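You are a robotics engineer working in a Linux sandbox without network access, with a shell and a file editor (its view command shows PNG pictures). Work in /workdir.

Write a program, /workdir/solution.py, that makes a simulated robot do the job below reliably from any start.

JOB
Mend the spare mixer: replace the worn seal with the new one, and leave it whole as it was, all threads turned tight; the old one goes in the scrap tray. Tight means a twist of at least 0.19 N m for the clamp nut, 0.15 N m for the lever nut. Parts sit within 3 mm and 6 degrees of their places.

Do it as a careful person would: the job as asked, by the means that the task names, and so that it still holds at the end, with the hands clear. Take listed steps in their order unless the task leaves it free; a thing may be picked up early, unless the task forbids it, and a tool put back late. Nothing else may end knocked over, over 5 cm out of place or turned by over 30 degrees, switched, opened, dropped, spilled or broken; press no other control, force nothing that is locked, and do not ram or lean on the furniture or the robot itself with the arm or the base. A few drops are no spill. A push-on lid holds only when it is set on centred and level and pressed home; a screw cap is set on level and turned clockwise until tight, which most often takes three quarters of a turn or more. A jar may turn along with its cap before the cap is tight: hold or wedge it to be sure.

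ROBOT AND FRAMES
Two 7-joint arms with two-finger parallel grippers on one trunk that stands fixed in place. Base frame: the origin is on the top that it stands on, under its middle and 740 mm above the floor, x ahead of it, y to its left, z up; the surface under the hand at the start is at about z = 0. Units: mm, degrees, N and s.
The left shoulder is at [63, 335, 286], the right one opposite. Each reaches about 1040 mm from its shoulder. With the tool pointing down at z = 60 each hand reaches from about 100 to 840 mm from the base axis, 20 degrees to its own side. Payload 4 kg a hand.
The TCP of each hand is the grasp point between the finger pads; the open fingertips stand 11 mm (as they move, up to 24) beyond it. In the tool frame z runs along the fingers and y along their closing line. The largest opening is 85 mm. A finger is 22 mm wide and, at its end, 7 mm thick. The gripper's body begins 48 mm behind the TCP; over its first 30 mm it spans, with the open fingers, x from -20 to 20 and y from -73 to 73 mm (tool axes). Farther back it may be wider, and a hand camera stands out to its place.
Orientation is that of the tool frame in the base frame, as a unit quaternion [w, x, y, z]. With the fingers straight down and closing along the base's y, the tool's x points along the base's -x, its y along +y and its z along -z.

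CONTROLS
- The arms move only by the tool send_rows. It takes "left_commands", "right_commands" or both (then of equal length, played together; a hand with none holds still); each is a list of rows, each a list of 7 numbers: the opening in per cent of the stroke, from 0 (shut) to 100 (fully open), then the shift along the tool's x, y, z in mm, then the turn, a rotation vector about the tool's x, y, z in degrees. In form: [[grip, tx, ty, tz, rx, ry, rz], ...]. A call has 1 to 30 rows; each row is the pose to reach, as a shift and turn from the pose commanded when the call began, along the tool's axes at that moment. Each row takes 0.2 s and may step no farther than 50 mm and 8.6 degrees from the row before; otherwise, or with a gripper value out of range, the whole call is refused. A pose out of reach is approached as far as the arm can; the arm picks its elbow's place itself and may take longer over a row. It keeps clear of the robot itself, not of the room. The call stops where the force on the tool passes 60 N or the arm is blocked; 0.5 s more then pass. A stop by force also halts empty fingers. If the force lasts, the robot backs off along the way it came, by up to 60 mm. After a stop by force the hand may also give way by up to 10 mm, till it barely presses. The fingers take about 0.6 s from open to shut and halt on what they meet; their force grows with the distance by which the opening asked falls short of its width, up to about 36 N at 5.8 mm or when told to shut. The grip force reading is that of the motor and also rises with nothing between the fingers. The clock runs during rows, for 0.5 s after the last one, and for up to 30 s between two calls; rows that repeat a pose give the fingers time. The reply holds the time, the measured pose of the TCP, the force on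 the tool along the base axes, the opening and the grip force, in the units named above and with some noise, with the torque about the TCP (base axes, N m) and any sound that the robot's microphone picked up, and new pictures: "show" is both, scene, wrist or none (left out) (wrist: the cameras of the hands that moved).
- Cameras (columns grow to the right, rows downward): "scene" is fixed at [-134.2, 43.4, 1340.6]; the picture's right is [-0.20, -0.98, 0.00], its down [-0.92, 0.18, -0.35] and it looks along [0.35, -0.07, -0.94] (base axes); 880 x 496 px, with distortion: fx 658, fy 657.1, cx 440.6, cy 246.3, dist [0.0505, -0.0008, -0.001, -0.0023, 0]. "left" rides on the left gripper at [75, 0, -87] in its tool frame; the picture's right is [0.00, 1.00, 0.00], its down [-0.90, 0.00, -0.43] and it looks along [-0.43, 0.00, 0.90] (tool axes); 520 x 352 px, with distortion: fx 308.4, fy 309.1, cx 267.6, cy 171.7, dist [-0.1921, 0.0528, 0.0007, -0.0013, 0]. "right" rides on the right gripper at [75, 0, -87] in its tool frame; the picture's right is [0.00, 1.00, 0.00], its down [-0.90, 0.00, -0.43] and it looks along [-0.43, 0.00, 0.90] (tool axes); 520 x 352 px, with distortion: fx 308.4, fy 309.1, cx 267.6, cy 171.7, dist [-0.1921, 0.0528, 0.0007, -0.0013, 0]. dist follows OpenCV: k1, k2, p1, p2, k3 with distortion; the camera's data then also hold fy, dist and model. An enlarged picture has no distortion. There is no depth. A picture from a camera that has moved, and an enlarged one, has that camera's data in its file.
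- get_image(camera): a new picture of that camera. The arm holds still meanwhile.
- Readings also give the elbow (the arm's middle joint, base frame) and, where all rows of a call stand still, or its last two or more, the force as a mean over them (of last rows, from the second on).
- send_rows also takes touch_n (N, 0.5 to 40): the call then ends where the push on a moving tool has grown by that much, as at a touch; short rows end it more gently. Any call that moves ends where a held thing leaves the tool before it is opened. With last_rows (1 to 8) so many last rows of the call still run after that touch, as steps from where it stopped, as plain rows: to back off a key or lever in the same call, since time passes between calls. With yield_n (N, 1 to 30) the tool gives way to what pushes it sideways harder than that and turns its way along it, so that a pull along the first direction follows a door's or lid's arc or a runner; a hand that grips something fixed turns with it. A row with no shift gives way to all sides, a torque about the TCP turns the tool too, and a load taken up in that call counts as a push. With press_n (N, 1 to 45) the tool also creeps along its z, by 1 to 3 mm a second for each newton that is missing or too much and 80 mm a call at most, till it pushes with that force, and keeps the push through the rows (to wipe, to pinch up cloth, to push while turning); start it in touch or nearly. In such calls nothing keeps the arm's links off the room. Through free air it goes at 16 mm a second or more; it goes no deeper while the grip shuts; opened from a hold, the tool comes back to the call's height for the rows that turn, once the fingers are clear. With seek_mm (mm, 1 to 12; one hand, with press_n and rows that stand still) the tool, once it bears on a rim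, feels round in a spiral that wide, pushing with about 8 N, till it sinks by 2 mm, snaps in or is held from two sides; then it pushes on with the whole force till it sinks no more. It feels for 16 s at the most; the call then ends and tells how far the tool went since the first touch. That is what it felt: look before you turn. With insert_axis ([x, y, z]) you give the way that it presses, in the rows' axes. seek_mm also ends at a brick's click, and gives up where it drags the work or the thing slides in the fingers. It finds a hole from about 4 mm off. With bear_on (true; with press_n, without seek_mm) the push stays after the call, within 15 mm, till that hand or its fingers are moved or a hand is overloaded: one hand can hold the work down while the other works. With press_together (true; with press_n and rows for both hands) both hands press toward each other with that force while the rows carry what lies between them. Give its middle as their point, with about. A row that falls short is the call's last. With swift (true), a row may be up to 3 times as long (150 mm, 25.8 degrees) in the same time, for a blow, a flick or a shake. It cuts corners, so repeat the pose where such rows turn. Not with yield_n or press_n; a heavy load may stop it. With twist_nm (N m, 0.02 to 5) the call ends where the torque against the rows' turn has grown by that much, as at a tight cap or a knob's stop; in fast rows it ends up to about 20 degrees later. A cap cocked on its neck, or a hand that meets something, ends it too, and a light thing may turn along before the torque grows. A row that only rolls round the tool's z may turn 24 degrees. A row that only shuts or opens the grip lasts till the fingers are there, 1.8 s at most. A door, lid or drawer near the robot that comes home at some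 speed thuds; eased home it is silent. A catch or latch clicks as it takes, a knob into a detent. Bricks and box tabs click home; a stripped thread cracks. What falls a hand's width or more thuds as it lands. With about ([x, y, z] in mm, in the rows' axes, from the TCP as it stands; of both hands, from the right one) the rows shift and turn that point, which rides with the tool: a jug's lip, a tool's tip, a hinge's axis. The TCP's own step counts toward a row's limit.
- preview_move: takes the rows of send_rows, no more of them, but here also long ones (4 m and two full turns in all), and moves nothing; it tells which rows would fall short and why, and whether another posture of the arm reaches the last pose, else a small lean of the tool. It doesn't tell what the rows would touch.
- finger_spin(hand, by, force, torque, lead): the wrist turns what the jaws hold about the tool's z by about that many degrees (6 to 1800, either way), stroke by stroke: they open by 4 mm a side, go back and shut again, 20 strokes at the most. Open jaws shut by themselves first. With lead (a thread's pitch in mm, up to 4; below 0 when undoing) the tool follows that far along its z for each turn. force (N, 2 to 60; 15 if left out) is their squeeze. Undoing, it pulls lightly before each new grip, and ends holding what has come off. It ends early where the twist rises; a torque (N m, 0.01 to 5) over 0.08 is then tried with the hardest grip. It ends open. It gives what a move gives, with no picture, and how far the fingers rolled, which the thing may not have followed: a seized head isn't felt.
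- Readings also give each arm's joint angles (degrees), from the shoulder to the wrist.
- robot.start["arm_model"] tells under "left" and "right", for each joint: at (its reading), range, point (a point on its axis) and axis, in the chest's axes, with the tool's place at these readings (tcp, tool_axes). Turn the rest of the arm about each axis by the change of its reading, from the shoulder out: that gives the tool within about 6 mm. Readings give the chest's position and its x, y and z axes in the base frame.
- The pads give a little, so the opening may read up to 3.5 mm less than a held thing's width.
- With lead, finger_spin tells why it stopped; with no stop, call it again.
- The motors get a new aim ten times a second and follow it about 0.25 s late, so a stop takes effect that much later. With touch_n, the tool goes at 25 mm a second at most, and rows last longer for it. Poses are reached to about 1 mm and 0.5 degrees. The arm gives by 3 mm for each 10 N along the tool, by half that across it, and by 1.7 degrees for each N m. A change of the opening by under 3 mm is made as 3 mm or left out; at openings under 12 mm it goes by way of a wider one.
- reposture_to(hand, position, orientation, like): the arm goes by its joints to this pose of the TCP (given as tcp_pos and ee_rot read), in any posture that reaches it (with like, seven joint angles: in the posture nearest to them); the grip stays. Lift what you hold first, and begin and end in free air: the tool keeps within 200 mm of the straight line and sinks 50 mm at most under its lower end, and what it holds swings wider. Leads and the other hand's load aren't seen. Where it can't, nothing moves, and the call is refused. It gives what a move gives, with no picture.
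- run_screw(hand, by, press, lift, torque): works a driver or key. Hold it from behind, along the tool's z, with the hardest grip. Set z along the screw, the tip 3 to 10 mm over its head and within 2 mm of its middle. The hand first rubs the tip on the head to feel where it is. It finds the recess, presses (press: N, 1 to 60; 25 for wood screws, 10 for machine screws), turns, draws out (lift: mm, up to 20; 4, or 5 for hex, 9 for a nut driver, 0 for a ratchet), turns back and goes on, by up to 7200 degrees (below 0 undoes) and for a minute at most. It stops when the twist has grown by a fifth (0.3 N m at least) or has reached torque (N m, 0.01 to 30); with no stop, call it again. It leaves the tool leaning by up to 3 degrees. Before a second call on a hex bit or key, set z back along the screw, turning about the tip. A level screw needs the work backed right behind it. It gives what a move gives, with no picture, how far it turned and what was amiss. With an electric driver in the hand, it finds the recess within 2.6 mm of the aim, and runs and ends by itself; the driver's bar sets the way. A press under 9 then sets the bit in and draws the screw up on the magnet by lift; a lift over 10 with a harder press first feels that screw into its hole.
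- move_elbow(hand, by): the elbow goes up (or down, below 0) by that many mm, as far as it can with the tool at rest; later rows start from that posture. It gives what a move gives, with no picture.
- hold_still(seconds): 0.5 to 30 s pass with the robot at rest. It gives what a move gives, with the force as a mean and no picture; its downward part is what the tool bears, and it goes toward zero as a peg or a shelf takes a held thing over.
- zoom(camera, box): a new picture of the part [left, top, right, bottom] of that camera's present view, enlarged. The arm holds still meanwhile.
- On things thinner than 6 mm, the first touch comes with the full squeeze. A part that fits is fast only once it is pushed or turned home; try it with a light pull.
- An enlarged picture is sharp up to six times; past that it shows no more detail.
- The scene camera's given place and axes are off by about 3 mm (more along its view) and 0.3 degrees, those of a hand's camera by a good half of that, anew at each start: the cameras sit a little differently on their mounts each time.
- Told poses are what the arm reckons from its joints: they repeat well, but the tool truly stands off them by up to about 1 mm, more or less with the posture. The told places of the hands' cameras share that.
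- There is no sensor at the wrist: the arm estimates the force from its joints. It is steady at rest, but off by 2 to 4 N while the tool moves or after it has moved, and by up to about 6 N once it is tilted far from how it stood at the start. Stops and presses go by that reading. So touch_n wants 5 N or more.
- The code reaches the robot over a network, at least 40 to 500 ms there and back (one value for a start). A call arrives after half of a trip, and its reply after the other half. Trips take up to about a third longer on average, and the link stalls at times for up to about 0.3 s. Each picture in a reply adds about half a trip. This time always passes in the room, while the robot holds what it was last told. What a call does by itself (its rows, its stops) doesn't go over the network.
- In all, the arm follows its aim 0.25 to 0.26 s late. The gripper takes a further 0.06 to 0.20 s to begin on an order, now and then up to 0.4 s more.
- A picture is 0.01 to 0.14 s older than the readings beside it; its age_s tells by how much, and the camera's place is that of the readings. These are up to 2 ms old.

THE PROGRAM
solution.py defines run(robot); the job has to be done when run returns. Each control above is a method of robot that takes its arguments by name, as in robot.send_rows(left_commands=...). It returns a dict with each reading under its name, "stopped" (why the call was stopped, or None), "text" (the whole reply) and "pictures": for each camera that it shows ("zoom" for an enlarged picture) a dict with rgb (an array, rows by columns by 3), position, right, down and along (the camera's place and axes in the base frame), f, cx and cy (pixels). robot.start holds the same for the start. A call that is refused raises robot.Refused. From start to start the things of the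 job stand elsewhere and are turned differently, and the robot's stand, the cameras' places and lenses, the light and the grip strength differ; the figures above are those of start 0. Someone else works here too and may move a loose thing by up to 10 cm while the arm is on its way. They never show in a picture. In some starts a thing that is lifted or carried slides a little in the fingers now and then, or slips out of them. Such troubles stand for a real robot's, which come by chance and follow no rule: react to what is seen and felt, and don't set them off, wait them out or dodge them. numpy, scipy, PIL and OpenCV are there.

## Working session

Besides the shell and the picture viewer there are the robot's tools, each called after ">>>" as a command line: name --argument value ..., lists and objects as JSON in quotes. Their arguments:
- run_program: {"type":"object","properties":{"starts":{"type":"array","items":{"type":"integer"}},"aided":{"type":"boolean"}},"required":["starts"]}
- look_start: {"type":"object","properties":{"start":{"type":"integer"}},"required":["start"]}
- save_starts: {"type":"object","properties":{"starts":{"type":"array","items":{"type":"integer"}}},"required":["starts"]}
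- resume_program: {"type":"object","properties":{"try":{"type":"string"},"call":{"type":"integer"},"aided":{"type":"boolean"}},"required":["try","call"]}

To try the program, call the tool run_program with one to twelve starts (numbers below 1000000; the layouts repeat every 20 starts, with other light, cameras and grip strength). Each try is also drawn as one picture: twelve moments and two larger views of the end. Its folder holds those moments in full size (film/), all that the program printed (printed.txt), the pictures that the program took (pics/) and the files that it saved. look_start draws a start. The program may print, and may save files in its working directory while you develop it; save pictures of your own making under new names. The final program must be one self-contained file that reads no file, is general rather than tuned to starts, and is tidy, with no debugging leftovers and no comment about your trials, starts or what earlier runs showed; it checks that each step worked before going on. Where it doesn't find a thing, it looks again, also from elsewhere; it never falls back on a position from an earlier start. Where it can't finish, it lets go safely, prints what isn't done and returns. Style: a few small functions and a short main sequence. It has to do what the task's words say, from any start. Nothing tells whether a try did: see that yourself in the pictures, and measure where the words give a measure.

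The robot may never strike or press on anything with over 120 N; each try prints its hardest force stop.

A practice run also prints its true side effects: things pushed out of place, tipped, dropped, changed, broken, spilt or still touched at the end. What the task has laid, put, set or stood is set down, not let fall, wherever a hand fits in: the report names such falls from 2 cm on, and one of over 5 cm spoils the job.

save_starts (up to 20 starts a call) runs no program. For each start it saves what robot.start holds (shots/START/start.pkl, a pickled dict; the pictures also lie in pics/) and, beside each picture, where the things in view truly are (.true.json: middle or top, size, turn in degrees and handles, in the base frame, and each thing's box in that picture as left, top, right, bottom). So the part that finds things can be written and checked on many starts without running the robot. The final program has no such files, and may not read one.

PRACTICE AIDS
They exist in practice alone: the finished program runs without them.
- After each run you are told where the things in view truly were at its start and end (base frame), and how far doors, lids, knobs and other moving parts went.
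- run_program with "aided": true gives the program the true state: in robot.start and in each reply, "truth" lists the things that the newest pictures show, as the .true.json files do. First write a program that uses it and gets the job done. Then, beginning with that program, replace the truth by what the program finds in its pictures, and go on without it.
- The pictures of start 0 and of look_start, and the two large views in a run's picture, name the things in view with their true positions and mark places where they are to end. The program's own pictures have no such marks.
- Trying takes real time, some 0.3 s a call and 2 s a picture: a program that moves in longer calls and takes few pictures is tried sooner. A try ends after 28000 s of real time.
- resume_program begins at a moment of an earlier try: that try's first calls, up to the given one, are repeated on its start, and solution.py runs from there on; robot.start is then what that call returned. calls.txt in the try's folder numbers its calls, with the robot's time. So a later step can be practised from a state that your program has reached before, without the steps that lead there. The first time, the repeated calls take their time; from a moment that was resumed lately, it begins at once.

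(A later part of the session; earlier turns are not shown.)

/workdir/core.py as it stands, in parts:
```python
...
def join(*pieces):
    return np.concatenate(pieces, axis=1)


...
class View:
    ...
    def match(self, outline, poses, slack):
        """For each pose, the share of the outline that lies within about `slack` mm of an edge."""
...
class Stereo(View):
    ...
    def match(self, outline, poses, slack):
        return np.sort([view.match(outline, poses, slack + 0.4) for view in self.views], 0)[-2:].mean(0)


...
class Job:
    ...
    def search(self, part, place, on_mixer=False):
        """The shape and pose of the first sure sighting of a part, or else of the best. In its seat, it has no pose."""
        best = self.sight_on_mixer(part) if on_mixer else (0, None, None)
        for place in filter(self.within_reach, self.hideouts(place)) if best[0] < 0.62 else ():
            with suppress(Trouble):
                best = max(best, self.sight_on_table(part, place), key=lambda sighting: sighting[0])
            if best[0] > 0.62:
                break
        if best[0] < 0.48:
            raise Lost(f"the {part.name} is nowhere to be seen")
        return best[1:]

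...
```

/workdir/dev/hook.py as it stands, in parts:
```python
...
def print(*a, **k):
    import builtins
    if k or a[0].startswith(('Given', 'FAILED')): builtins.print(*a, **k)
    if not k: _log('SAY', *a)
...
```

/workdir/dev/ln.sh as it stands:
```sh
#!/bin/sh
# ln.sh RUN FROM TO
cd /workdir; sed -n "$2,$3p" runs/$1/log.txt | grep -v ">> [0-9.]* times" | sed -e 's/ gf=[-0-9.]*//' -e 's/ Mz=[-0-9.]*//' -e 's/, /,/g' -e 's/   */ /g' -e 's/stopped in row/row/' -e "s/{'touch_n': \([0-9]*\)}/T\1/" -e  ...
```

>>> run_program --starts '[360,361,362,363,364,366,367,368,371,373,374,376]' --aided true

```text
start 360: the program ran to its end; ended at 2104 s after 652 calls; force stops 0; side effects: none; picture: runs/041_start360/film.png
truly, at the start (base frame, mm): new seal middle [215.0, 46.0, 22.0], turned -119.0 degrees; mixer lever middle [246.0, -120.0, 162.0], turned -90.0 degrees; chrome cover middle [279.0, -120.0, 111.0], turned -90.0 degrees; lever nut middle [279.0, -120.0, 174.0], turned -90.0 degrees; scrap tray top [349.0, 111.0, 4.0], turned -105.0 degrees; spare mixer leaflet middle [538.0, -109.0, 133.0], turned -91.0 degrees; glass lid middle [309.0, -290.0, 7.0], turned -90.0 degrees; yellow plum jar middle [289.0, -380.0, 35.0], turned -90.0 degrees; scrap tray middle [349.0, 111.0, 13.0], turned -105.0 degrees; glass lid middle [219.0, -295.0, 7.0], turned -90.0 degrees
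truly, at the end (base frame, mm): 
FAILED TimeoutError: over the dev time limit

start 361: the program ran to its end; ended at 2101 s after 510 calls; force stops 0; side effects: mixer cover on the floor; picture: runs/041_start361/film.png
truly, at the start (base frame, mm): new seal middle [146.0, 138.0, 22.0], turned -58.0 degrees; mixer lever middle [246.0, -20.0, 162.0], turned -90.0 degrees; chrome cover middle [279.0, -20.0, 111.0], turned -90.0 degrees; lever nut middle [279.0, -20.0, 174.0], turned -90.0 degrees; scrap tray top [363.0, 148.0, 4.0], turned -79.0 degrees; spare mixer leaflet middle [550.0, -24.0, 133.0], turned -90.0 degrees; scrap tray middle [363.0, 148.0, 13.0], turned -79.0 degrees; seal stand middle [146.0, 138.0, 9.0], turned 122.0 degrees; glass lid middle [309.0, -190.0, 7.0], turned -90.0 degrees; yellow plum jar middle [289.0, -280.0, 35.0], turned -90.0 degrees
truly, at the end (base frame, mm): new seal middle [122.0, 145.0, 22.0], turned -46.0 degrees; mixer cartridge middle [279.0, -20.0, 135.0], turned -88.0 degrees; mixer lever middle [390.0, 286.0, 15.0], turned -101.0 degrees; clamp nut middle [279.0, -20.0, 110.0], turned -90.0 degrees; chrome cover middle [-281.0, -110.0, -712.0], turned 20.0 degrees; lever nut middle [122.0, 310.0, 13.0], turned -26.0 degrees; scrap tray top [364.0, 148.0, 4.0], turned -79.0 degrees; scrap tray middle [364.0, 148.0, 13.0], turned -79.0 degrees; preserving rack middle [289.0, -540.0, 15.0], turned -90.0 degrees; spare mixer leaflet middle [550.0, -24.0, 133.0], turned -90.0 degrees; preserving leaflet middle [546.0, -540.0, 133.0], turned -90.0 degrees; yellow plum jar middle [284.0, -370.0, 35.0], turned -90.0 degrees; cherry jar middle [194.0, -375.0, 35.0], turned -90.0 degrees; seal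 stand middle [128.0, 145.0, 9.0], turned 129.0 degrees
FAILED TimeoutError: over the dev time limit

start 362: the program ran to its end; ended at 1583 s after 692 calls; force stops 0; side effects: none; picture: runs/041_start362/film.png
truly, at the start (base frame, mm): new seal middle [217.0, 153.0, 22.0], turned -83.0 degrees; mixer lever middle [296.0, -20.0, 162.0], turned -90.0 degrees; chrome cover middle [329.0, -20.0, 111.0], turned -90.0 degrees; lever nut middle [329.0, -20.0, 174.0], turned -90.0 degrees; scrap tray top [393.0, 211.0, 4.0], turned -68.0 degrees; scrap tray middle [393.0, 211.0, 13.0], turned -68.0 degrees; spare mixer leaflet middle [585.0, 7.0, 133.0], turned -89.0 degrees; seal stand middle [217.0, 153.0, 9.0], turned 97.0 degrees; glass lid middle [359.0, -190.0, 7.0], turned -90.0 degrees; yellow plum jar middle [339.0, -280.0, 35.0], turned -90.0 degrees; glass lid middle [269.0, -195.0, 7.0], turned -90.0 degrees; cherry jar middle [249.0, -285.0, 35.0], turned -90.0 degrees
truly, at the end (base frame, mm): mixer lever middle [296.0, -19.0, 162.0], turned -91.0 degrees; chrome cover middle [329.0, -20.0, 111.0], turned -85.0 degrees; lever nut middle [329.0, -19.0, 174.0], turned 94.0 degrees; worn seal middle [398.0, 207.0, 8.0], turned -14.0 degrees; scrap tray top [393.0, 211.0, 4.0], turned -68.0 degrees; spare mixer leaflet middle [585.0, 7.0, 133.0], turned -89.0 degrees; glass lid middle [359.0, -190.0, 7.0], turned -90.0 degrees; glass lid middle [269.0, -195.0, 7.0], turned -90.0 degrees; seal stand middle [219.0, 153.0, 9.0], turned 97.0 degrees; preserving rack middle [339.0, -540.0, 15.0], turned -90.0 degrees; yellow plum jar middle [339.0, -280.0, 35.0], turned -90.0 degrees; scrap tray middle [393.0, 211.0,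 13.0], turned -68.0 degrees; cherry jar middle [249.0, -285.0, 35.0], turned -90.0 degrees; glass lid middle [429.0, -280.0, 7.0], turned -90.0 degrees; preserving leaflet middle [596.0, -540.0, 133.0], turned -90.0 degrees; cherry jar middle [244.0, -375.0, 35.0], turned -90.0 degrees

start 363: the program ran to its end; ended at 1347 s after 558 calls; force stops 0; side effects: none; picture: runs/041_start363/film.png
truly, at the start (base frame, mm): new seal middle [156.0, 6.0, 22.0], turned -71.0 degrees; mixer lever middle [246.0, -120.0, 162.0], turned -90.0 degrees; chrome cover middle [279.0, -120.0, 111.0], turned -90.0 degrees; lever nut middle [279.0, -120.0, 174.0], turned -90.0 degrees; scrap tray top [345.0, 117.0, 4.0], turned -87.0 degrees; spare mixer leaflet middle [540.0, -127.0, 133.0], turned -88.0 degrees; scrap tray middle [345.0, 117.0, 13.0], turned -87.0 degrees; yellow plum jar middle [289.0, -380.0, 35.0], turned -90.0 degrees; glass lid middle [309.0, -290.0, 7.0], turned -90.0 degrees; cherry jar middle [199.0, -385.0, 35.0], turned -90.0 degrees; glass lid middle [219.0, -295.0, 7.0], turned -90.0 degrees
truly, at the end (base frame, mm): mixer lever middle [246.0, -119.0, 162.0], turned -90.0 degrees; chrome cover middle [279.0, -120.0, 111.0], turned -90.0 degrees; lever nut middle [279.0, -119.0, 174.0], turned 66.0 degrees; worn seal middle [349.0, 117.0, 8.0], turned -23.0 degrees; scrap tray top [345.0, 117.0, 4.0], turned -87.0 degrees; spare mixer leaflet middle [540.0, -127.0, 133.0], turned -88.0 degrees; glass lid middle [309.0, -290.0, 7.0], turned -90.0 degrees; seal stand middle [156.0, 6.0, 9.0], turned 109.0 degrees; glass lid middle [219.0, -295.0, 7.0], turned -90.0 degrees; preserving rack middle [289.0, -640.0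, 15.0], turned -90.0 degrees; yellow plum jar middle [284.0, -470.0, 35.0], turned -90.0 degrees; preserving leaflet middle [546.0, -640.0, 133.0], turned -90.0 degrees; yellow plum jar middle [289.0, -380.0, 35.0], turned -90.0 degrees; cherry jar middle [194.0, -475.0, 35.0], turned -90.0 degrees; cherry jar middle [199.0, -385.0, 35.0], turned -90.0 degrees; scrap tray middle [345.0, 117.0, 13.0], turned -87.0 degrees

start 364: the program ran to its end; ended at 1701 s after 649 calls; force stops 6, the hardest at 80 N; side effects: mixer cartridge was dropped, not set down; mixer cover was dropped, not set down; mixer nut was dropped, not set down; pressed on wall front with the arm or base; picture: runs/041_start364/film.png
truly, at the start (base frame, mm): new seal middle [122.0, -16.0, 22.0], turned -109.0 degrees; mixer lever middle [246.0, -120.0, 162.0], turned -90.0 degrees; chrome cover middle [279.0, -120.0, 111.0], turned -90.0 degrees; lever nut middle [279.0, -120.0, 174.0], turned -90.0 degrees; scrap tray top [348.0, 2.0, 4.0], turned -11.0 degrees; spare mixer leaflet middle [536.0, -22.0, 133.0], turned -91.0 degrees; yellow plum jar middle [289.0, -380.0, 35.0], turned -90.0 degrees; glass lid middle [379.0, -380.0, 7.0], turned -90.0 degrees; yellow plum jar middle [284.0, -470.0, 35.0], turned -90.0 degrees; glass lid middle [374.0, -475.0, 7.0], turned -90.0 degrees; scrap tray middle [348.0, 2.0, 13.0], turned -11.0 degrees; preserving leaflet middle [546.0, -640.0, 133.0], turned -90.0 degrees; glass lid middle [309.0, -290.0, 7.0], turned -90.0 degrees; cherry jar middle [199.0, -385.0, 35.0], turned -90.0 degrees
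truly, at the end (base frame, mm): new seal middle [279.0, -120.0, 90.0], turned -91.0 degrees; mixer cartridge middle [279.0, -120.0, 135.0], turned -90.0 degrees; thrust ring middle [280.0, -120.0, 133.0], turned 112.0 degrees; mixer lever middle [362.0, 139.0, 15.0], turned 156.0 degrees; clamp nut middle [463.0, 221.0, 22.0], turned -77.0 degrees; chrome cover middle [395.0, 330.0, 28.0], turned 6.0 degrees; lever nut middle [232.0, 8.0, 8.0], turned 60.0 degrees; worn seal middle [353.0, -6.0, 8.0], turned -127.0 degrees; scrap tray top [345.0, 2.0, 4.0], turned -10.0 degrees; scrap tray middle [345.0, 2.0, 13.0], turned -10.0 degrees; seal stand middle [122.0, -16.0, 9.0], turned 71.0 degrees; spare mixer leaflet middle [538.0, -24.0, 133.0], turned -91.0 degrees; glass lid middle [219.0, -295.0, 7.0], turned -90.0 degrees; glass lid middle [309.0, -290.0, 7.0], turned -90.0 degrees; yellow plum jar middle [289.0, -380.0, 35.0], turned -90.0 degrees; cherry jar middle [199.0, -385.0, 35.0], turned -90.0 degrees
Given up: the left arm did not get there: it fell short.

start 366: the program ran to its end; ended at 2102 s after 545 calls; force stops 0; side effects: mixer lever was dropped, not set down; mixer cartridge was dropped, not set down; mixer cover was dropped, not set down; picture: runs/041_start366/film.png
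truly, at the start (base frame, mm): new seal middle [302.0, 83.0, 22.0], turned -97.0 degrees; mixer lever middle [296.0, -70.0, 162.0], turned -90.0 degrees; chrome cover middle [329.0, -70.0, 111.0], turned -90.0 degrees; lever nut middle [329.0, -70.0, 174.0], turned -90.0 degrees; scrap tray top [413.0, 168.0, 4.0], turned -94.0 degrees; spare mixer leaflet middle [597.0, -98.0, 133.0], turned -90.0 degrees; scrap tray middle [413.0, 168.0, 13.0], turned -94.0 degrees; glass lid middle [359.0, -240.0, 7.0], turned -90.0 degrees; yellow plum jar middle [339.0, -330.0, 35.0], turned -90.0 degrees; glass lid middle [429.0, -330.0, 7.0], turned -90.0 degrees; seal stand middle [302.0, 83.0, 9.0], turned 83.0 degrees; glass lid middle [269.0, -245.0, 7.0], turned -90.0 degrees; cherry jar middle [249.0, -335.0, 35.0], turned -90.0 degrees; yellow plum jar middle [334.0, -420.0, 35.0], turned -90.0 degrees; glass lid middle [424.0, -425.0, 7.0], turned -90.0 degrees; cherry jar middle [244.0, -425.0, 35.0], turned -90.0 degrees
truly, at the end (base frame, mm): new seal middle [329.0, -70.0, 90.0], turned -91.0 degrees; mixer cartridge middle [372.0, 181.0, 35.0], turned -95.0 degrees; thrust ring middle [544.0, 360.0, 4.0], turned -93.0 degrees; mixer lever middle [470.0, 265.0, 15.0], turned -100.0 degrees; clamp nut middle [453.0, 329.0, 32.0], turned 30.0 degrees; chrome cover middle [242.0, 18.0, 35.0], turned -106.0 degrees; lever nut middle [391.0, 60.0, 8.0], turned -1.0 degrees; worn seal middle [423.0, 168.0, 8.0], turned -38.0 degrees; scrap tray top [411.0, 168.0, 4.0], turned -94.0 degrees; scrap tray middle [411.0, 168.0, 13.0], turned -94.0 degrees; preserving rack middle [339.0, -590.0, 15.0], turned -90.0 degrees; seal stand middle [301.0, 83.0, 9.0],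 turned 83.0 degrees; spare mixer leaflet middle [597.0, -98.0, 133.0], turned -90.0 degrees; cherry jar middle [244.0, -425.0, 35.0], turned -90.0 degrees; yellow plum jar middle [334.0, -420.0, 35.0], turned -90.0 degrees; preserving leaflet middle [596.0, -590.0, 133.0], turned -90.0 degrees
FAILED TimeoutError: over the dev time limit

start 367: the program ran to its end; ended at 2102 s after 666 calls; force stops 0; side effects: mixer cartridge is still touched; mixer nut was dropped, not set down; mixer cartridge was dropped, not set down; mixer cover was dropped, not set down; picture: runs/041_start367/film.png
truly, at the start (base frame, mm): new seal middle [228.0, -45.0, 22.0], turned -91.0 degrees; mixer lever middle [346.0, -120.0, 162.0], turned -90.0 degrees; chrome cover middle [379.0, -120.0, 111.0], turned -90.0 degrees; lever nut middle [379.0, -120.0, 174.0], turned -90.0 degrees; scrap tray top [440.0, 127.0, 4.0], turned -95.0 degrees; yellow plum jar middle [389.0, -380.0, 35.0], turned -90.0 degrees; cherry jar middle [299.0, -385.0, 35.0], turned -90.0 degrees; glass lid middle [409.0, -290.0, 7.0], turned -90.0 degrees; glass lid middle [319.0, -295.0, 7.0], turned -90.0 degrees; yellow plum jar middle [384.0, -470.0, 35.0], turned -90.0 degrees; glass lid middle [479.0, -380.0, 7.0], turned -90.0 degrees; cherry jar middle [294.0, -475.0, 35.0], turned -90.0 degrees; scrap tray middle [440.0, 127.0, 13.0], turned -95.0 degrees; glass lid middle [474.0, -475.0, 7.0], turned -90.0 degrees; seal stand middle [228.0, -45.0, 9.0], turned 89.0 degrees; spare mixer leaflet middle [649.0, -62.0, 133.0], turned -89.0 degrees
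truly, at the end (base frame, mm): new seal middle [228.0, -45.0, 22.0], turned -91.0 degrees; mixer cartridge middle [422.0, 269.0, 42.0], turned 109.0 degrees; thrust ring middle [244.0, 335.0, 4.0], turned -122.0 degrees; mixer lever middle [275.0, 62.0, 15.0], turned -133.0 degrees; clamp nut middle [167.0, 250.0, 22.0], turned 117.0 degrees; chrome cover middle [441.0, 7.0, 35.0], turned -147.0 degrees; lever nut middle [360.0, 20.0, 8.0], turned 82.0 degrees; worn seal middle [446.0, 136.0, 8.0], turned -32.0 degrees; scrap tray top [443.0, 136.0, 4.0], turned -88.0 degrees; scrap tray middle [443.0, 136.0, 13.0], turned -88.0 degrees; seal stand middle [228.0, -45.0, 9.0], turned 89.0 degrees; cherry jar middle [294.0, -475.0, 35.0], turned -90.0 degrees; preserving rack middle [389.0, -640.0, 15.0], turned -90.0 degrees; yellow plum jar middle [384.0, -470.0, 35.0], turned -90.0 degrees; spare mixer leaflet middle [650.0, -62.0, 133.0], turned -89.0 degrees; cherry jar middle [299.0, -385.0, 35.0], turned -90.0 degrees
FAILED TimeoutError: over the dev time limit

start 368: the program ran to its end; ended at 2127 s after 709 calls; force stops 0; side effects: mixer cover was dropped, not set down; mixer lever was dropped, not set down; mixer cartridge was dropped, not set down; picture: runs/041_start368/film.png
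truly, at the start (base frame, mm): new seal middle [166.0, 47.0, 22.0], turned -108.0 degrees; mixer lever middle [196.0, -120.0, 162.0], turned -90.0 degrees; chrome cover middle [229.0, -120.0, 111.0], turned -90.0 degrees; lever nut middle [229.0, -120.0, 174.0], turned -90.0 degrees; scrap tray top [297.0, 126.0, 4.0], turned -97.0 degrees; spare mixer leaflet middle [493.0, -100.0, 133.0], turned -88.0 degrees; scrap tray middle [297.0, 126.0, 13.0], turned -97.0 degrees; seal stand middle [166.0, 47.0, 9.0], turned 72.0 degrees
truly, at the end (base frame, mm): new seal middle [50.0, -271.0, 17.0], turned 57.0 degrees; mixer cartridge middle [298.0, -41.0, 42.0], turned 164.0 degrees; thrust ring middle [420.0, 409.0, 4.0], turned -81.0 degrees; mixer lever middle [379.0, 242.0, 15.0], turned -111.0 degrees; clamp nut middle [220.0, -10.0, 32.0], turned 100.0 degrees; chrome cover middle [298.0, 86.0, 41.0], turned -101.0 degrees; lever nut middle [269.0, 11.0, 8.0], turned 22.0 degrees; worn seal middle [301.0, 125.0, 8.0], turned -27.0 degrees; scrap tray top [297.0, 125.0, 4.0], turned -97.0 degrees; scrap tray middle [297.0, 125.0, 13.0], turned -97.0 degrees; seal stand middle [166.0, 45.0, 9.0], turned 72.0 degrees; spare mixer leaflet middle [494.0, -100.0, 133.0], turned -87.0 degrees; preserving leaflet middle [496.0, -640.0, 133.0], turned -90.0 degrees; preserving rack middle [239.0, -640.0, 15.0], turned -90.0 degrees; yellow plum jar middle [234.0, -470.0, 35.0], turned -90.0 degrees; glass lid middle [324.0, -475.0, 7.0], turned -90.0 degrees
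FAILED TimeoutError: over the dev time limit

start 371: the program ran to its end; ended at 1892 s after 719 calls; force stops 0; side effects: none; picture: runs/041_start371/film.png
truly, at the start (base frame, mm): new seal middle [122.0, -59.0, 22.0], turned -87.0 degrees; mixer lever middle [246.0, -120.0, 162.0], turned -90.0 degrees; chrome cover middle [279.0, -120.0, 111.0], turned -90.0 degrees; lever nut middle [279.0, -120.0, 174.0], turned -90.0 degrees; scrap tray top [331.0, 75.0, 4.0], turned -88.0 degrees; yellow plum jar middle [289.0, -380.0, 35.0], turned -90.0 degrees; spare mixer leaflet middle [533.0, -148.0, 133.0], turned -89.0 degrees; glass lid middle [309.0, -290.0, 7.0], turned -90.0 degrees; glass lid middle [379.0, -380.0, 7.0], turned -90.0 degrees; cherry jar middle [199.0, -385.0, 35.0], turned -90.0 degrees; glass lid middle [219.0, -295.0, 7.0], turned -90.0 degrees; yellow plum jar middle [284.0, -470.0, 35.0], turned -90.0 degrees; glass lid middle [374.0, -475.0, 7.0], turned -90.0 degrees; cherry jar middle [194.0, -475.0, 35.0], turned -90.0 degrees
truly, at the end (base frame, mm): mixer lever middle [245.0, -119.0, 162.0], turned -90.0 degrees; chrome cover middle [279.0, -120.0, 111.0], turned -91.0 degrees; lever nut middle [279.0, -120.0, 174.0], turned 129.0 degrees; worn seal middle [337.0, 74.0, 8.0], turned -22.0 degrees; scrap tray top [333.0, 75.0, 4.0], turned -87.0 degrees; spare mixer leaflet middle [533.0, -148.0, 133.0], turned -89.0 degrees; glass lid middle [309.0, -290.0, 7.0], turned -90.0 degrees; seal stand middle [121.0, -59.0, 9.0], turned 92.0 degrees; glass lid middle [219.0, -295.0, 7.0], turned -90.0 degrees; scrap tray middle [333.0, 75.0, 13.0], turned -87.0 degrees; preserving rack middle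 [289.0, -640.0, 15.0], turned -90.0 degrees; yellow plum jar middle [284.0, -470.0, 35.0], turned -90.0 degrees; preserving leaflet middle [546.0, -640.0, 133.0], turned -90.0 degrees; yellow plum jar middle [289.0, -380.0, 35.0], turned -90.0 degrees; cherry jar middle [194.0, -475.0, 35.0], turned -90.0 degrees; cherry jar middle [199.0, -385.0, 35.0], turned -90.0 degrees

start 373: the program ran to its end; ended at 2105 s after 542 calls; force stops 0; side effects: none; picture: runs/041_start373/film.png
truly, at the start (base frame, mm): new seal middle [235.0, 108.0, 22.0], turned -110.0 degrees; mixer lever middle [246.0, -70.0, 162.0], turned -90.0 degrees; chrome cover middle [279.0, -70.0, 111.0], turned -90.0 degrees; lever nut middle [279.0, -70.0, 174.0], turned -90.0 degrees; scrap tray top [363.0, 102.0, 4.0], turned -84.0 degrees; spare mixer leaflet middle [543.0, -45.0, 133.0], turned -89.0 degrees; glass lid middle [309.0, -240.0, 7.0], turned -90.0 degrees; yellow plum jar middle [289.0, -330.0, 35.0], turned -90.0 degrees; glass lid middle [219.0, -245.0, 7.0], turned -90.0 degrees; scrap tray middle [363.0, 102.0, 13.0], turned -84.0 degrees; glass lid middle [379.0, -330.0, 7.0], turned -90.0 degrees; cherry jar middle [199.0, -335.0, 35.0], turned -90.0 degrees; seal stand middle [235.0, 108.0, 9.0], turned 70.0 degrees
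truly, at the end (base frame, mm): 
FAILED TimeoutError: over the dev time limit

start 374: the program ran to its end; ended at 2103 s after 814 calls; force stops 0; side effects: none; picture: runs/041_start374/film.png
truly, at the start (base frame, mm): new seal middle [303.0, 46.0, 22.0], turned -127.0 degrees; mixer lever middle [346.0, -70.0, 162.0], turned -90.0 degrees; chrome cover middle [379.0, -70.0, 111.0], turned -90.0 degrees; lever nut middle [379.0, -70.0, 174.0], turned -90.0 degrees; scrap tray top [461.0, 96.0, 4.0], turned -97.0 degrees; seal stand middle [303.0, 46.0, 9.0], turned 53.0 degrees; scrap tray middle [461.0, 96.0, 13.0], turned -97.0 degrees; glass lid middle [319.0, -245.0, 7.0], turned -90.0 degrees; glass lid middle [409.0, -240.0, 7.0], turned -90.0 degrees; yellow plum jar middle [389.0, -330.0, 35.0], turned -90.0 degrees; cherry jar middle [299.0, -335.0, 35.0], turned -90.0 degrees; spare mixer leaflet middle [646.0, -127.0, 133.0], turned -91.0 degrees; glass lid middle [479.0, -330.0, 7.0], turned -90.0 degrees; yellow plum jar middle [384.0, -420.0, 35.0], turned -90.0 degrees
truly, at the end (base frame, mm): mixer cartridge middle [380.0, -71.0, 135.0], turned 89.0 degrees; mixer lever middle [370.0, 220.0, 15.0], turned -96.0 degrees; chrome cover middle [379.0, -70.0, 111.0], turned -90.0 degrees; lever nut middle [300.0, 159.0, 8.0], turned 124.0 degrees; worn seal middle [466.0, 96.0, 8.0], turned -156.0 degrees; scrap tray top [464.0, 96.0, 4.0], turned -96.0 degrees; scrap tray middle [464.0, 96.0, 13.0], turned -96.0 degrees; seal stand middle [303.0, 47.0, 9.0], turned 53.0 degrees; preserving rack middle [389.0, -590.0, 15.0], turned -90.0 degrees; cherry jar middle [294.0, -425.0, 35.0], turned -90.0 degrees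; yellow plum jar middle [384.0, -420.0, 35.0], turned -90.0 degrees; spare mixer leaflet middle [646.0, -127.0, 133.0], turned -91.0 degrees; cherry jar middle [299.0, -335.0, 35.0], turned -90.0 degrees
FAILED TimeoutError: over the dev time limit

start 376: the program ran to its end; ended at 1990 s after 791 calls; force stops 0; side effects: mixer cover was dropped, not set down; mixer cartridge was dropped, not set down; mixer lever was dropped, not set down; picture: runs/041_start376/film.png
truly, at the start (base frame, mm): new seal middle [243.0, 73.0, 22.0], turned -56.0 degrees; mixer lever middle [346.0, -20.0, 162.0], turned -90.0 degrees; chrome cover middle [379.0, -20.0, 111.0], turned -90.0 degrees; lever nut middle [379.0, -20.0, 174.0], turned -90.0 degrees; scrap tray top [438.0, 215.0, 4.0], turned -73.0 degrees; scrap tray middle [438.0, 215.0, 13.0], turned -73.0 degrees; seal stand middle [243.0, 73.0, 9.0], turned 124.0 degrees; yellow plum jar middle [389.0, -280.0, 35.0], turned -90.0 degrees; glass lid middle [319.0, -195.0, 7.0], turned -90.0 degrees; glass lid middle [409.0, -190.0, 7.0], turned -90.0 degrees; cherry jar middle [299.0, -285.0, 35.0], turned -90.0 degrees; spare mixer leaflet middle [637.0, -20.0, 133.0], turned -92.0 degrees; glass lid middle [479.0, -280.0, 7.0], turned -90.0 degrees; yellow plum jar middle [384.0, -370.0, 35.0], turned -90.0 degrees; cherry jar middle [294.0, -375.0, 35.0], turned -90.0 degrees
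truly, at the end (base frame, mm): mixer cartridge middle [379.0, -20.0, 135.0], turned -90.0 degrees; mixer lever middle [345.0, -20.0, 162.0], turned -90.0 degrees; chrome cover middle [379.0, -20.0, 111.0], turned -125.0 degrees; lever nut middle [379.0, -20.0, 174.0], turned 128.0 degrees; worn seal middle [420.0, 193.0, 8.0], turned -115.0 degrees; scrap tray top [429.0, 211.0, 4.0], turned -74.0 degrees; spare mixer leaflet middle [637.0, -20.0, 133.0], turned -92.0 degrees; seal stand middle [243.0, 73.0, 9.0], turned 124.0 degrees; glass lid middle [409.0, -190.0, 7.0], turned -90.0 degrees; glass lid middle [319.0, -195.0, 7.0], turned -90.0 degrees; yellow plum jar middle [389.0, -280.0, 35.0], turned -90.0 degrees; preserving rack middle [389.0, -540.0, 15.0], turned -90.0 degrees; scrap tray middle [429.0, 211.0, 13.0], turned -74.0 degrees; cherry jar middle [299.0, -285.0, 35.0], turned -90.0 degrees; glass lid middle [479.0, -280.0, 7.0], turned -90.0 degrees; cherry jar middle [294.0, -375.0, 35.0], turned -90.0 degrees
```

```bash
cd /workdir; cat > dev/say2.sh <<'E'
#!/bin/sh
# say2.sh RUN : compact: per move the mishaps and the time it took
cd /workdir; for d in runs/$1*; do printf "## %s\n" $d; python3 - $d/log.txt <<'P'
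import sys,re
out=[];cur=None;t=0
for n,l in enumerate(open(sys.argv[1]),1):
    m=re.match(r'\[\d+\] t=([\d.]+)',l)
    if m: t=float(m[1])
    if l.startswith('== move') and not (cur and cur['open'] and re.sub(r' t=.*','',l[8:]).strip().endswith('park') and cur['room']):
        cur=dict(name=re.sub(r' t=.*','',l[8:]).strip(),n=n,t0=t,ev=[],open=True,room=False);out.append(cur)
    if cur is None: continue
    cur['t1']=t
    m=re.match(r'== (erect|tip|topple|sight_on_table)',l)
    if m: cur['ev'].append({'erect':'E','tip':'T','topple':'P','sight_on_table':'.'}[m[1]])
    if l.startswith('SAY'):
        s=l.split(': ',1)[-1].strip()
        cur['ev'].append('S' if 'slipped' in s else f' <{n}:{s.replace("the ","")[:44]}> ')
print('; '.join(f"{c['name']}@{c['n']}({c['t1']-c['t0']:.0f}s) {''.join(c['ev'])}" for c in out if c['ev']))
P
done
E
chmod +x dev/say2.sh; dev/say2.sh 041
```

```text
## runs/041_start360
thrust ring park@157(64s) S; cartridge park@202(926s) S...................... <456:SAY LOST cartridge is nowhere to be seen> ; worn seal scrap@457(246s) S..E.E.; thrust ring juggle@600(77s) S..; cover juggle@721(388s) S...E.ET.ET.ET.E <934:over dev time limit> 
## runs/041_start361
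lever nut park@37(215s) S.... <143:SAY LOST lever nut is nowhere to be seen> ; lever park@144(114s) S.; cover park@201(1711s) S.............E <446:cover is no longer there> .............E <689:cover was not found again> ...... <796:over dev time limit> 
## runs/041_start362
lever nut park@37(144s) S.; lever park@109(294s) S.ET.P.S.; cover park@245(105s) S <284:left arm did not get there: it fell short>  <290:left arm did not get there: stopped in row 4> ; thrust ring park@357(64s) S; clamp nut put_on@571(316s) S..E.ET.; cover put_on@738(81s) S; lever put_on@803(91s) S.
## runs/041_start363
lever park@77(186s) S.E. <150:lever is no longer there> ; thrust ring park@233(70s) S; cartridge put_on@369(228s) S. <456:cartridge does not go on> ; thrust ring put_on@505(128s) S..
## runs/041_start364
cover park@98(94s) S.; clamp nut park@153(133s) S; thrust ring park@219(83s) S.; cartridge park@274(234s) S..ET.; new seal put_on@405(103s) S.; cartridge put_on@478(428s) S..E.ET. <641:cartridge does not go on> ; thrust ring put_on@681(80s) S.; clamp nut put_on@740(193s) S..ET <828:right arm did not get there: it fell short>  <833:right arm did not get there: it fell short>  <838:right arm did not get there: it fell short>  <843:right arm did not get there: it fell short>  <848:right arm did not get there: it fell short>  <851:SAY LOST clamp nut could not be handled> ; cover juggle@856(50s)  <864:left arm did not get there: stopped in row 5>  <869:left arm did not get there: stopped in row 3>  <874:left arm did not get there: stopped in row 3>  <879:left arm did not get there: stopped in row 4>  <884:left arm did not get there: stopped in row 6>  <900:cover was not found again>  <903:SAY LOST cover could not be handled> ; lever juggle@904(21s)  <908:left arm did not get there: it fell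 short>  <913:left arm did not get there: it fell short>  <918:left arm did not get there: it fell short>  <923:left arm did not get there: stopped in row 3>  <928:left arm did not get there: it fell short>  <933:left arm did not get there: it fell short>  <936:SAY LOST lever could not be handled> ; lever nut juggle@937(28s)  <940:left arm did not get there: it fell short>  <945:left arm did not get there: stopped in row 3>  <950:left arm did not get there: stopped in row 6>  <955:left arm did not get there: stopped in row 5>  <960:left arm did not get there: stopped in row 5>  <965:left arm did not get there: stopped in row 4>  <968:SAY LOST lever nut could not be handled>  <971:left arm did not get there: it fell short.>  <972:centre lever> 
## runs/041_start366
lever park@78(236s) S..P.; cover park@177(91s) S.; thrust ring park@268(83s) S.; worn seal scrap@345(76s) S; new seal put_on@403(89s) S.; cartridge put_on@469(1225s) S.....................E <755:cartridge was not found again> .... <818:over dev time limit> 
## runs/041_start367
lever nut park@36(154s) S; cover park@129(704s) S..ET.ET.ET.ET.ET.ET. <396:cover was not stood upright> .ET.; clamp nut park@465(672s) S.............. <686:SAY LOST clamp nut is nowhere to be seen> ; cartridge park@708(350s) S...E.ET.; cartridge juggle@895(38s)  <933:over dev time limit> 
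## runs/041_start368
lever park@76(97s) S.; cartridge park@211(328s) S..E.ET.; new seal put_on@381(360s) S..................... <723:SAY LOST new seal is nowhere to be seen> ; thrust ring juggle@748(186s) S.S.S.; cover juggle@885(704s) S................. <1127:over dev time limit> 
## runs/041_start371
lever park@76(170s) S.E.; cartridge park@244(534s) S..E <308:right arm did not get there: it fell short> .E.ET <378:right arm did not get there: it fell short>  <391:cartridge was not seen in fingers> .ES.ET.; worn seal scrap@492(69s) S; cartridge put_on@581(134s) S.; lever put_on@762(226s) S..P.; lever nut put_on@864(198s) S.
## runs/041_start373
lever nut park@36(171s) S.; clamp nut park@153(879s) S...............; thrust ring park@423(78s) S; worn seal scrap@493(80s) S; new seal put_on@550(35s) S.; cartridge put_on@641(571s) S........... <812:over dev time limit> 
## runs/041_start374
cover park@98(76s) S; thrust ring park@180(70s) S; cartridge park@225(330s) S..E.ET.; worn seal scrap@359(165s) S..; new seal put_on@449(593s) S.........................E.; cartridge put_on@915(247s) S. <1006:cartridge does not go on> ; thrust ring put_on@1045(125s)  <1058:fingers do not get down round thrust ring> . <1083:fingers do not get down round thrust ring> .; lever put_on@1223(14s)  <1254:over dev time limit> 
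## runs/041_start376
lever park@76(458s) S..ET.....P.; cover park@275(72s) S; thrust ring park@364(69s) S.; cartridge park@418(154s) S.S.; new seal put_on@529(92s) S..; cartridge put_on@622(210s) S. <709:cartridge does not go on> ; cover put_on@837(316s) S..ES.ET.; lever put_on@991(46s)  <1001:lever is no longer there> 
```

```bash
cd /workdir; J=1 W=190 dev/ln.sh 041_start364 800 866 | grep -v "FIND\|sight_on" | cut -c1-190 | head -48; echo; J=1 W=190 dev/ln.sh 041_start371 296 392 | grep -v "FIND\|sight_on\|reach_down\|sink" | sed -n '1,12p;28,60p'
```

```text
== erect clamp nut call=571
== pick clamp nut call=571
[572] travel r p=[247.9,321.8,211.6] F=[-2.5,-1.0,-0.6] w=85.3 j=[77,60,17,25,-15,95,4] 
[575] travel r p=[248.6,321.9,210.2] F=[-1.3,-0.9,-2.9] w=85.3 j=[69,61,-22,25,20,95,84] 
[576] pick r p=[250.2,324.5,84.4] F=[-1.5,-2.1,-1.8] w=61.9 j=[67,65,-22,40,20,76,80] 
[578] reach_down r p=[249.8,324.1,84.2] F=[-1.4,-2.1,-1.7] w=61.9 j=[67,65,-22,40,20,76,80] 
[579] reach_down r p=[249.1,324.1,73.9] F=[-1.4,-2.9,-1.1] w=61.9 j=[67,65,-22,41,20,75,80] 
[580] sink r T7 p=[249.1,324.0,27.2] F=[-2.0,-0.8,-1.0] w=61.9 j=[67,69,-21,42,21,71,80] 
[581] close_on r p=[249.0,324.2,27.7] F=[-2.1,-1.3,-0.7] w=49.6 j=[67,69,-21,42,21,71,80] 
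== park clamp nut call=581
[582] travel r p=[160.9,189.3,244.6] F=[-2.6,-1.2,-1.5] w=49.6 j=[91,33,23,74,-13,75,-88] 
[583] set_down r p=[160.8,190.1,120.5] F=[-1.7,-3.1,-2.8] w=49.6 j=[90,40,20,84,-16,57,-85] 
[584] set_down r p=[159.9,189.1,118.8] F=[-2.8,-3.5,-2.3] w=49.6 j=[90,40,20,85,-16,56,-85] 
[585] set_down r T7 p=[160.7,189.7,28.1] F=[-1.2,-2.2,-3.0] w=49.6 j=[90,49,18,89,-20,45,-83] STOP row 20 touch
[586] set_down r T7 p=[160.5,189.7,28.2] F=[-0.9,-2.3,-3.9] w=49.6 j=[90,48,18,89,-20,44,-83] STOP row 2 touch
[587] release r p=[160.5,189.9,28.3] F=[-1.6,-1.3,-1.4] w=64.0 j=[90,49,19,88,-19,45,-83] 
== tip clamp nut call=587
[588] tip r p=[158.5,189.9,28.0] F=[-2.7,-0.7,-0.6] w=61.1 j=[103,53,27,84,-9,50,-98] 
 >> right hand out of reach,approached as far as the arm can: row 5 (row 5: the arm would meet the robot's body; short by 0.0 mm and 3.0 degrees)
[589] close_on r p=[158.4,189.8,28.4] F=[-2.1,0.4,-0.8] w=49.6 j=[103,53,28,83,-9,51,-99] 
[590] tip r p=[188.2,183.1,49.6] F=[5.3,-8.1,17.5] w=49.6 j=[37,71,-15,75,-47,75,-37] 
SAY clamp nut: the right arm did not get there: it fell short
== back_off clamp nut call=590
[591] back_off r p=[195.9,178.2,229.5] F=[-2.2,-1.5,-2.9] w=49.6 j=[35,56,-18,75,-49,88,-49] 
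== park clamp nut call=591
[592] travel r p=[196.6,181.2,229.0] F=[-3.2,-2.8,-1.8] w=49.6 j=[43,76,-40,32,-21,117,-64] 
SAY clamp nut: the right arm did not get there: it fell short
== back_off clamp nut call=592
[593] back_off r p=[196.9,181.4,238.0] F=[-1.5,-3.1,-2.8] w=49.6 j=[42,78,-51,32,-13,117,-69] 
== park clamp nut call=593
[594] travel r p=[197.4,179.8,238.8] F=[-3.2,-3.6,-2.8] w=49.6 j=[41,81,-63,30,-3,117,-73] 
SAY clamp nut: the right arm did not get there: it fell short
== back_off clamp nut call=594
[595] back_off r p=[199.2,181.1,258.6] F=[-0.3,-2.0,-3.2] w=49.6 j=[40,83,-79,30,7,117,-80] 
== park clamp nut call=595
[596] travel r p=[199.2,181.1,258.7] F=[-0.3,-2.0,-3.2] w=49.6 j=[40,83,-79,30,7,117,-80] 
SAY clamp nut: the right arm did not get there: it fell short
== back_off clamp nut call=596
[597] back_off r p=[201.0,181.4,275.8] F=[-1.6,-4.7,-3.3] w=49.6 j=[40,81,-81,30,7,117,-81] 
== park clamp nut call=597
[598] travel r p=[201.0,180.0,275.1] F=[-2.5,-4.1,-1.6] w=49.6 j=[39,80,-75,31,3,117,-79] 
SAY clamp nut: the right arm did not get there: it fell short
== back_off clamp nut call=598
[599] back_off r p=[202.0,180.1,288.8] F=[-2.7,-2.4,-3.2] w=49.6 j=[39,80,-81,30,7,117,-82] 
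SAY LOST the clamp nut could not be handled
[600] travel r p=[203.0,177.4,288.3] F=[-1.4,-2.6,-2.9] w=49.6 j=[39,79,-78,31,4,117,-81] 
[601] release r p=[202.9,177.5,288.3] F=[-1.9,-3.4,-1.6] w=64.0 j=[39,80,-80,31,6,117,-82] 
 >> heard: thud

 CAL right [ 279.1 -120.6] [-0.6 1. -0.8]
[220] travel r p=[120.7,160.2,217.9] F=[2.0,-1.6,-0.7] w=85.2 j=[74,30,-12,83,7,67,-115] 
[222] travel r p=[120.4,160.5,218.9] F=[1.3,-1.2,-2.4] w=85.2 j=[49,43,-62,82,39,77,-31] 
[224] travel r p=[120.3,160.7,219.4] F=[1.3,-1.8,-0.5] w=85.2 j=[45,60,-90,82,60,94,64] 
== erect cartridge call=225
== pick cartridge call=225
[226] travel r p=[119.6,192.1,161.7] F=[2.7,0.6,0.2] w=85.2 j=[78,36,-7,82,5,60,-3] 
 >> right hand out of reach,approached as far as the arm can: row 9 (row 9: the arm would meet the other arm; short by 26.0 mm and 0.0 degrees)
SAY cartridge: the right arm did not get there: it fell short
== back_off cartridge call=226
[227] back_off r p=[120.3,192.4,181.4] F=[0.5,0.3,-2.9] w=85.2 j=[78,35,-7,80,5,63,-3] 
== recover cartridge call=227
[249] release r p=[170.7,229.5,51.9] F=[2.3,-1.2,0.6] w=49.9 j=[74,50,-7,78,7,51,-85] 
[250] use r p=[169.7,227.8,299.4] F=[2.4,-0.9,-2.0] w=49.9 j=[75,37,-8,55,5,87,-82] 
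[251] use r reposture_to p=[299.8,-620.2,379.7] F=[1.4,-0.3,-0.7] w=49.9 j=[-49,8,2,83,0,87,0] 
[252] use l reposture_to p=[278.7,-120.7,329.7] F=[0.4,0.7,1.3] w=85.2 j=[63,26,-1,67,0,85,0] 
[253] overlook l reposture_to p=[330.1,-130.2,359.6] F=[0.8,0.4,0.9] w=85.2 j=[69,32,21,54,-11,95,8] 
[254] overlook l p=[329.9,-130.1,360.8] F=[-0.1,-0.6,1.7] w=85.2 j=[70,31,21,55,-11,94,8] 
 CHANGES [(180,220),(490,155),(370,-125),(450,235),(365,165)] true [176.0,254.0,18.0] tilt 90
[256] use l reposture_to p=[400.0,450.5,380.3] F=[0.4,-1.4,0.4] w=85.2 j=[-17,6,2,86,0,87,1] 
[257] use r reposture_to p=[279.0,-119.5,330.2] F=[3.6,-2.5,-0.7] w=49.9 j=[10,0,-33,101,0,77,0] 
[258] travel r p=[179.8,219.5,217.9] F=[1.2,-1.1,-1.3] w=84.9 j=[61,42,-34,67,23,76,-125] 
[260] travel r p=[180.2,218.9,219.6] F=[1.4,-0.6,-1.2] w=84.9 j=[49,55,-72,66,52,89,-31] 
[262] travel r p=[179.8,220.0,219.4] F=[0.4,-0.3,-1.9] w=84.9 j=[48,65,-90,65,67,100,71] 
== erect cartridge call=263
== pick cartridge call=263
[264] travel r p=[181.9,268.6,135.9] F=[1.4,0.1,0.2] w=84.9 j=[74,49,-8,61,7,68,-3] 
[267] travel r p=[176.1,237.0,136.1] F=[1.8,1.0,-1.0] w=84.9 j=[72,45,-12,71,9,64,6] 
[268] pick r p=[175.3,237.9,75.4] F=[1.6,-0.4,-0.7] w=48.7 j=[72,50,-11,74,10,56,5] 
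[273] close_on r p=[176.2,237.7,30.4] F=[1.5,-0.9,-1.4] w=34.7 j=[72,53,-10,75,11,51,4] 
== park cartridge call=273
[274] travel r p=[169.5,230.3,168.6] F=[1.6,0.9,-1.1] w=34.7 j=[105,50,55,72,-40,77,-51] 
[275] set_down r p=[169.8,230.3,122.7] F=[0.7,1.1,-0.8] w=34.7 j=[103,52,50,75,-39,70,-51] 
[276] set_down r p=[170.4,230.0,121.3] F=[2.7,0.2,-2.4] w=34.7 j=[103,52,50,75,-39,70,-51] 
[277] set_down r T7 p=[170.1,230.9,30.5] F=[2.5,-1.6,-0.5] w=34.7 j=[102,59,45,79,-44,60,-48] STOP row 20 touch
[278] set_down r T7 p=[170.1,230.7,30.4] F=[2.3,-0.2,0.3] w=34.7 j=[101,58,45,79,-44,60,-48] STOP row 2 touch
[279] release r p=[170.1,230.8,30.4] F=[2.5,0.0,-0.1] w=48.4 j=[101,58,45,79,-44,60,-48] 
== tip cartridge call=279
[280] tip r p=[177.7,230.1,29.2] F=[-0.9,-0.5,-1.0] w=48.4 j=[74,66,28,62,-54,84,-36] 
[281] close_on r p=[178.0,230.0,29.2] F=[-0.7,-0.1,-0.6] w=34.7 j=[74,66,28,62,-54,84,-36] 
[282] tip r p=[164.6,230.0,78.7] F=[1.1,0.0,-4.2] w=34.7 j=[102,49,23,80,1,51,-88] 
SAY cartridge: the right arm did not get there: it fell short
== back_off cartridge call=282
[283] back_off r p=[164.8,229.6,174.6] F=[2.8,0.1,-2.5] w=34.7 j=[102,42,24,75,3,63,-86] 
== park cartridge call=283
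```

```bash
cd /workdir; dev/ln.sh 041_start367 150 290 | grep  "FIND.*sight_on_table.*\[0.[5-9]\|== \(tip\|erect\)\| tip \|close_on" | cut -c1-150 | head -40
```

```text
 FIND 133 sight_on_table cover/1 [0.73,0.73,0.72] [651.2 379. 4. -27.8 -0.5 -1.1] err=[ 7.2 -3. 11. ] 0.2 tilt=90.0 34.7s
== erect cover call=133
[143] close_on l p=[651.6,377.5,25.4] F=[0.6,1.3,-0.6] w=54.3 
== tip cover call=149
[150] tip l p=[439.4,321.5,27.5] F=[-2.7,-2.0,-1.2] w=68.3 
[151] close_on l p=[439.4,321.5,27.2] F=[-2.6,-2.2,-0.5] w=54.8 
[152] tip l p=[439.5,320.5,48.7] F=[0.6,0.1,0.0] w=54.8 
[153] tip l T12 p=[440.3,320.7,43.8] F=[0.3,1.4,-0.1] w=54.8 STOP row 3 touch
[154] tip l T12 p=[440.3,320.4,43.7] F=[-0.2,1.6,1.3] w=54.8 STOP row 2 touch
 FIND 162 sight_on_table cover [0.56,0.54,0.54] [440. 322.1 4.2 -0. 0.2 1.6] err=[-1. 0.1 4.2] 0.0 tilt=180.0 6.5s
 FIND 162 sight_on_table cover/2 [0.74,0.73,0.73] [441.5 322.9 2. 0. 1.1 0.1] err=[0.5 0.9 2. ] 0.0 tilt=180.0 16.4s
== erect cover call=162
[172] close_on l p=[440.2,321.5,39.8] F=[-0.8,1.8,-0.2] w=54.8 
== tip cover call=178
[179] tip l p=[440.5,318.2,41.8] F=[0.7,0.5,-1.2] w=68.9 
[180] close_on l p=[440.5,318.3,41.7] F=[1.1,0.6,-1.1] w=54.8 
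[181] tip l p=[440.7,318.9,34.3] F=[-2.3,-0.9,-1.2] w=54.8 
[182] tip l T12 p=[441.7,320.2,27.6] F=[-2.5,-1.6,0.5] w=54.8 STOP row 3 touch
[183] tip l T12 p=[440.7,319.7,27.8] F=[-2.8,-2.0,1.4] w=54.8 STOP row 2 touch
 FIND 191 sight_on_table cover/1 [0.73,0.72,0.71] [441.1 318.6 3.2 -89.5 -1.2 2.1] err=[ 0.1 -7.4 10.2] -179.5 tilt=90.0 38.3s
== erect cover call=191
[201] close_on l p=[442.5,319.9,26.1] F=[-0.2,0.8,0.6] w=54.8 
== tip cover call=207
[208] tip l p=[440.2,318.6,26.8] F=[0.4,0.2,-0.3] w=69.7 
[209] close_on l p=[440.1,318.6,26.7] F=[0.1,0.4,0.1] w=54.3 
[210] tip l p=[440.0,319.9,48.2] F=[-1.3,-1.8,-1.3] w=54.3 
[211] tip l T12 p=[440.3,320.8,41.6] F=[-1.7,-1.8,0.2] w=54.3 STOP row 3 touch
[212] tip l T12 p=[440.2,320.5,41.4] F=[-2.3,-1.8,11.2] w=54.3 
 FIND 220 sight_on_table cover [0.59,0.59,0.58] [440.4 319.7 3.6 -0. 0. 1.3] err=[-0.6 0.7 3.6] 0.0 tilt=180.0 6.9s
```

```bash
cd /workdir; for r in 360:202:456 366:469:818 368:885:1127 373:641:812 373:153:423 374:449:915; do IFS=: read s a b <<< "$r"; echo "## $s"; sed -n "$a,${b}p" runs/041_start$s/log.txt | grep -m1 CHANGES | cut -c1-150;  sed -n "$a,${b}p" runs/041_start$s/log.txt | grep "FIND.*sight_on" | python3 -c "
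import sys,re,numpy as np
L=[]
for l in sys.stdin:
    m=re.search(r'FIND (\d+) (\S+) (.*?) \[([\d.]+).*?\] \[(.*?)\] err=\[(.*?)\]',l); e=np.array(m[6].split(),float)
    L.append((np.hypot(*e[:2])<40,float(m[4]),m[1],m[3],re.sub(' +',' ',m[5]),l.split('tilt=')[1].split()[0]))
for near in (True,False): print('near' if near else 'far',[x[1:] for x in sorted(L,reverse=True) if x[0]==near][:2])
"; done
```

```text
## 360
  CHANGES [(375, -125), (475, 175), (385, -10), (470, 265), (320, -15)] true [630.0, 287.0, 18.0] tilt 90
near []
far [(0.38, '245', 'cartridge', '502.2 363.8 -3.9 53.4 11.5 3.9', '90.0'), (0.36, '303', 'cartridge', '458.3 194.8 1.3 -35.1 -0.8 -2.2', '90.0')]
## 366
  CHANGES [(385, 145), (420, -80)] true [372.0, 181.0, 35.0] tilt 69
near [(0.49, '530', 'cartridge/1', '387.2 178.1 17.6 166.3 2.9 3. ', '69.0'), (0.49, '377', 'cartridge/1', '388. 179.4 12.9 169.3 2.9 3. ', '69.0')]
far [(0.42, '389', 'cartridge', '325.8 -70.1 59.1 5.6 -1.2 2.9', '69.0'), (0.36, '433', 'cartridge', '422.6 168.4 9.2 -6.2 -3. 1.9', '69.0')]
## 368
  CHANGES [(315, 80), (320, -120), (255, -35), (405, 55), (330, -50)] true [298.0, 86.0, 41.0] tilt 109
near [(0.6, '644', 'cover/1', '284.5 87.3 8.8 166.6 -2. -1.6', '109.0'), (0.59, '650', 'cover/1', '289.1 86.7 10.1 168.2 -0.9 -1. ', '109.0')]
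far [(0.43, '700', 'cover/1', '427.6 19.6 27. -87.6 0.2 -0.5', '109.0'), (0.41, '688', 'cover/1', '330. 165.5 1.1 -6.4 2.9 -2. ', '109.0')]
## 373
  CHANGES [(315, 35), (365, -75), (470, 385), (460, 275)] true [359.0, -3.0, 42.0] tilt 0
near []
far [(0.39, '461', 'cartridge', '278.3 -69.3 59.9 -21. 0.1 0.9', '0.0'), (0.34, '519', 'cartridge', '466.4 319. 53.7 -79.5 17.2 -12.5', '0.0')]
## 373
  CHANGES [(470, 385), (455, 275)] true [279.0, -64.0, 146.0] tilt 15
near [(0.66, '145', 'clamp nut', '280.1 -72.2 116.6 -8.7 -15.9 0. ', '15.0'), (0.31, '151', 'clamp nut', '281.2 -71.6 2.5 -17.5 0.8 2.1', '15.0')]
far [(0.38, '217', 'clamp nut', '417.1 385. 8.8 38.1 -2.9 3. ', '15.0'), (0.36, '217', 'clamp nut', '417.1 385.3 6.9 -0.9 -2.9 3. ', '15.0')]
## 374
  CHANGES [(300, 155), (465, -75), (440, 195), (245, -35)] true [488.0, -290.0, 18.0] tilt 87
near [(0.87, '564', 'new seal', '148.3 202.8 -0.5 -47.5 -0.5 -2.8', '180.0'), (0.83, '564', 'new seal', '148.4 202.3 1.1 -47. -2.8 -2.8', '180.0')]
far [(0.47, '377', 'new seal/1', ' 482.1 -96. 1.5 -103.6 2.9 -2.8', '87.0'), (0.42, '377', 'new seal/1', '477.1 -95.4 6.1 75.2 2.8 -2.4', '87.0')]
```

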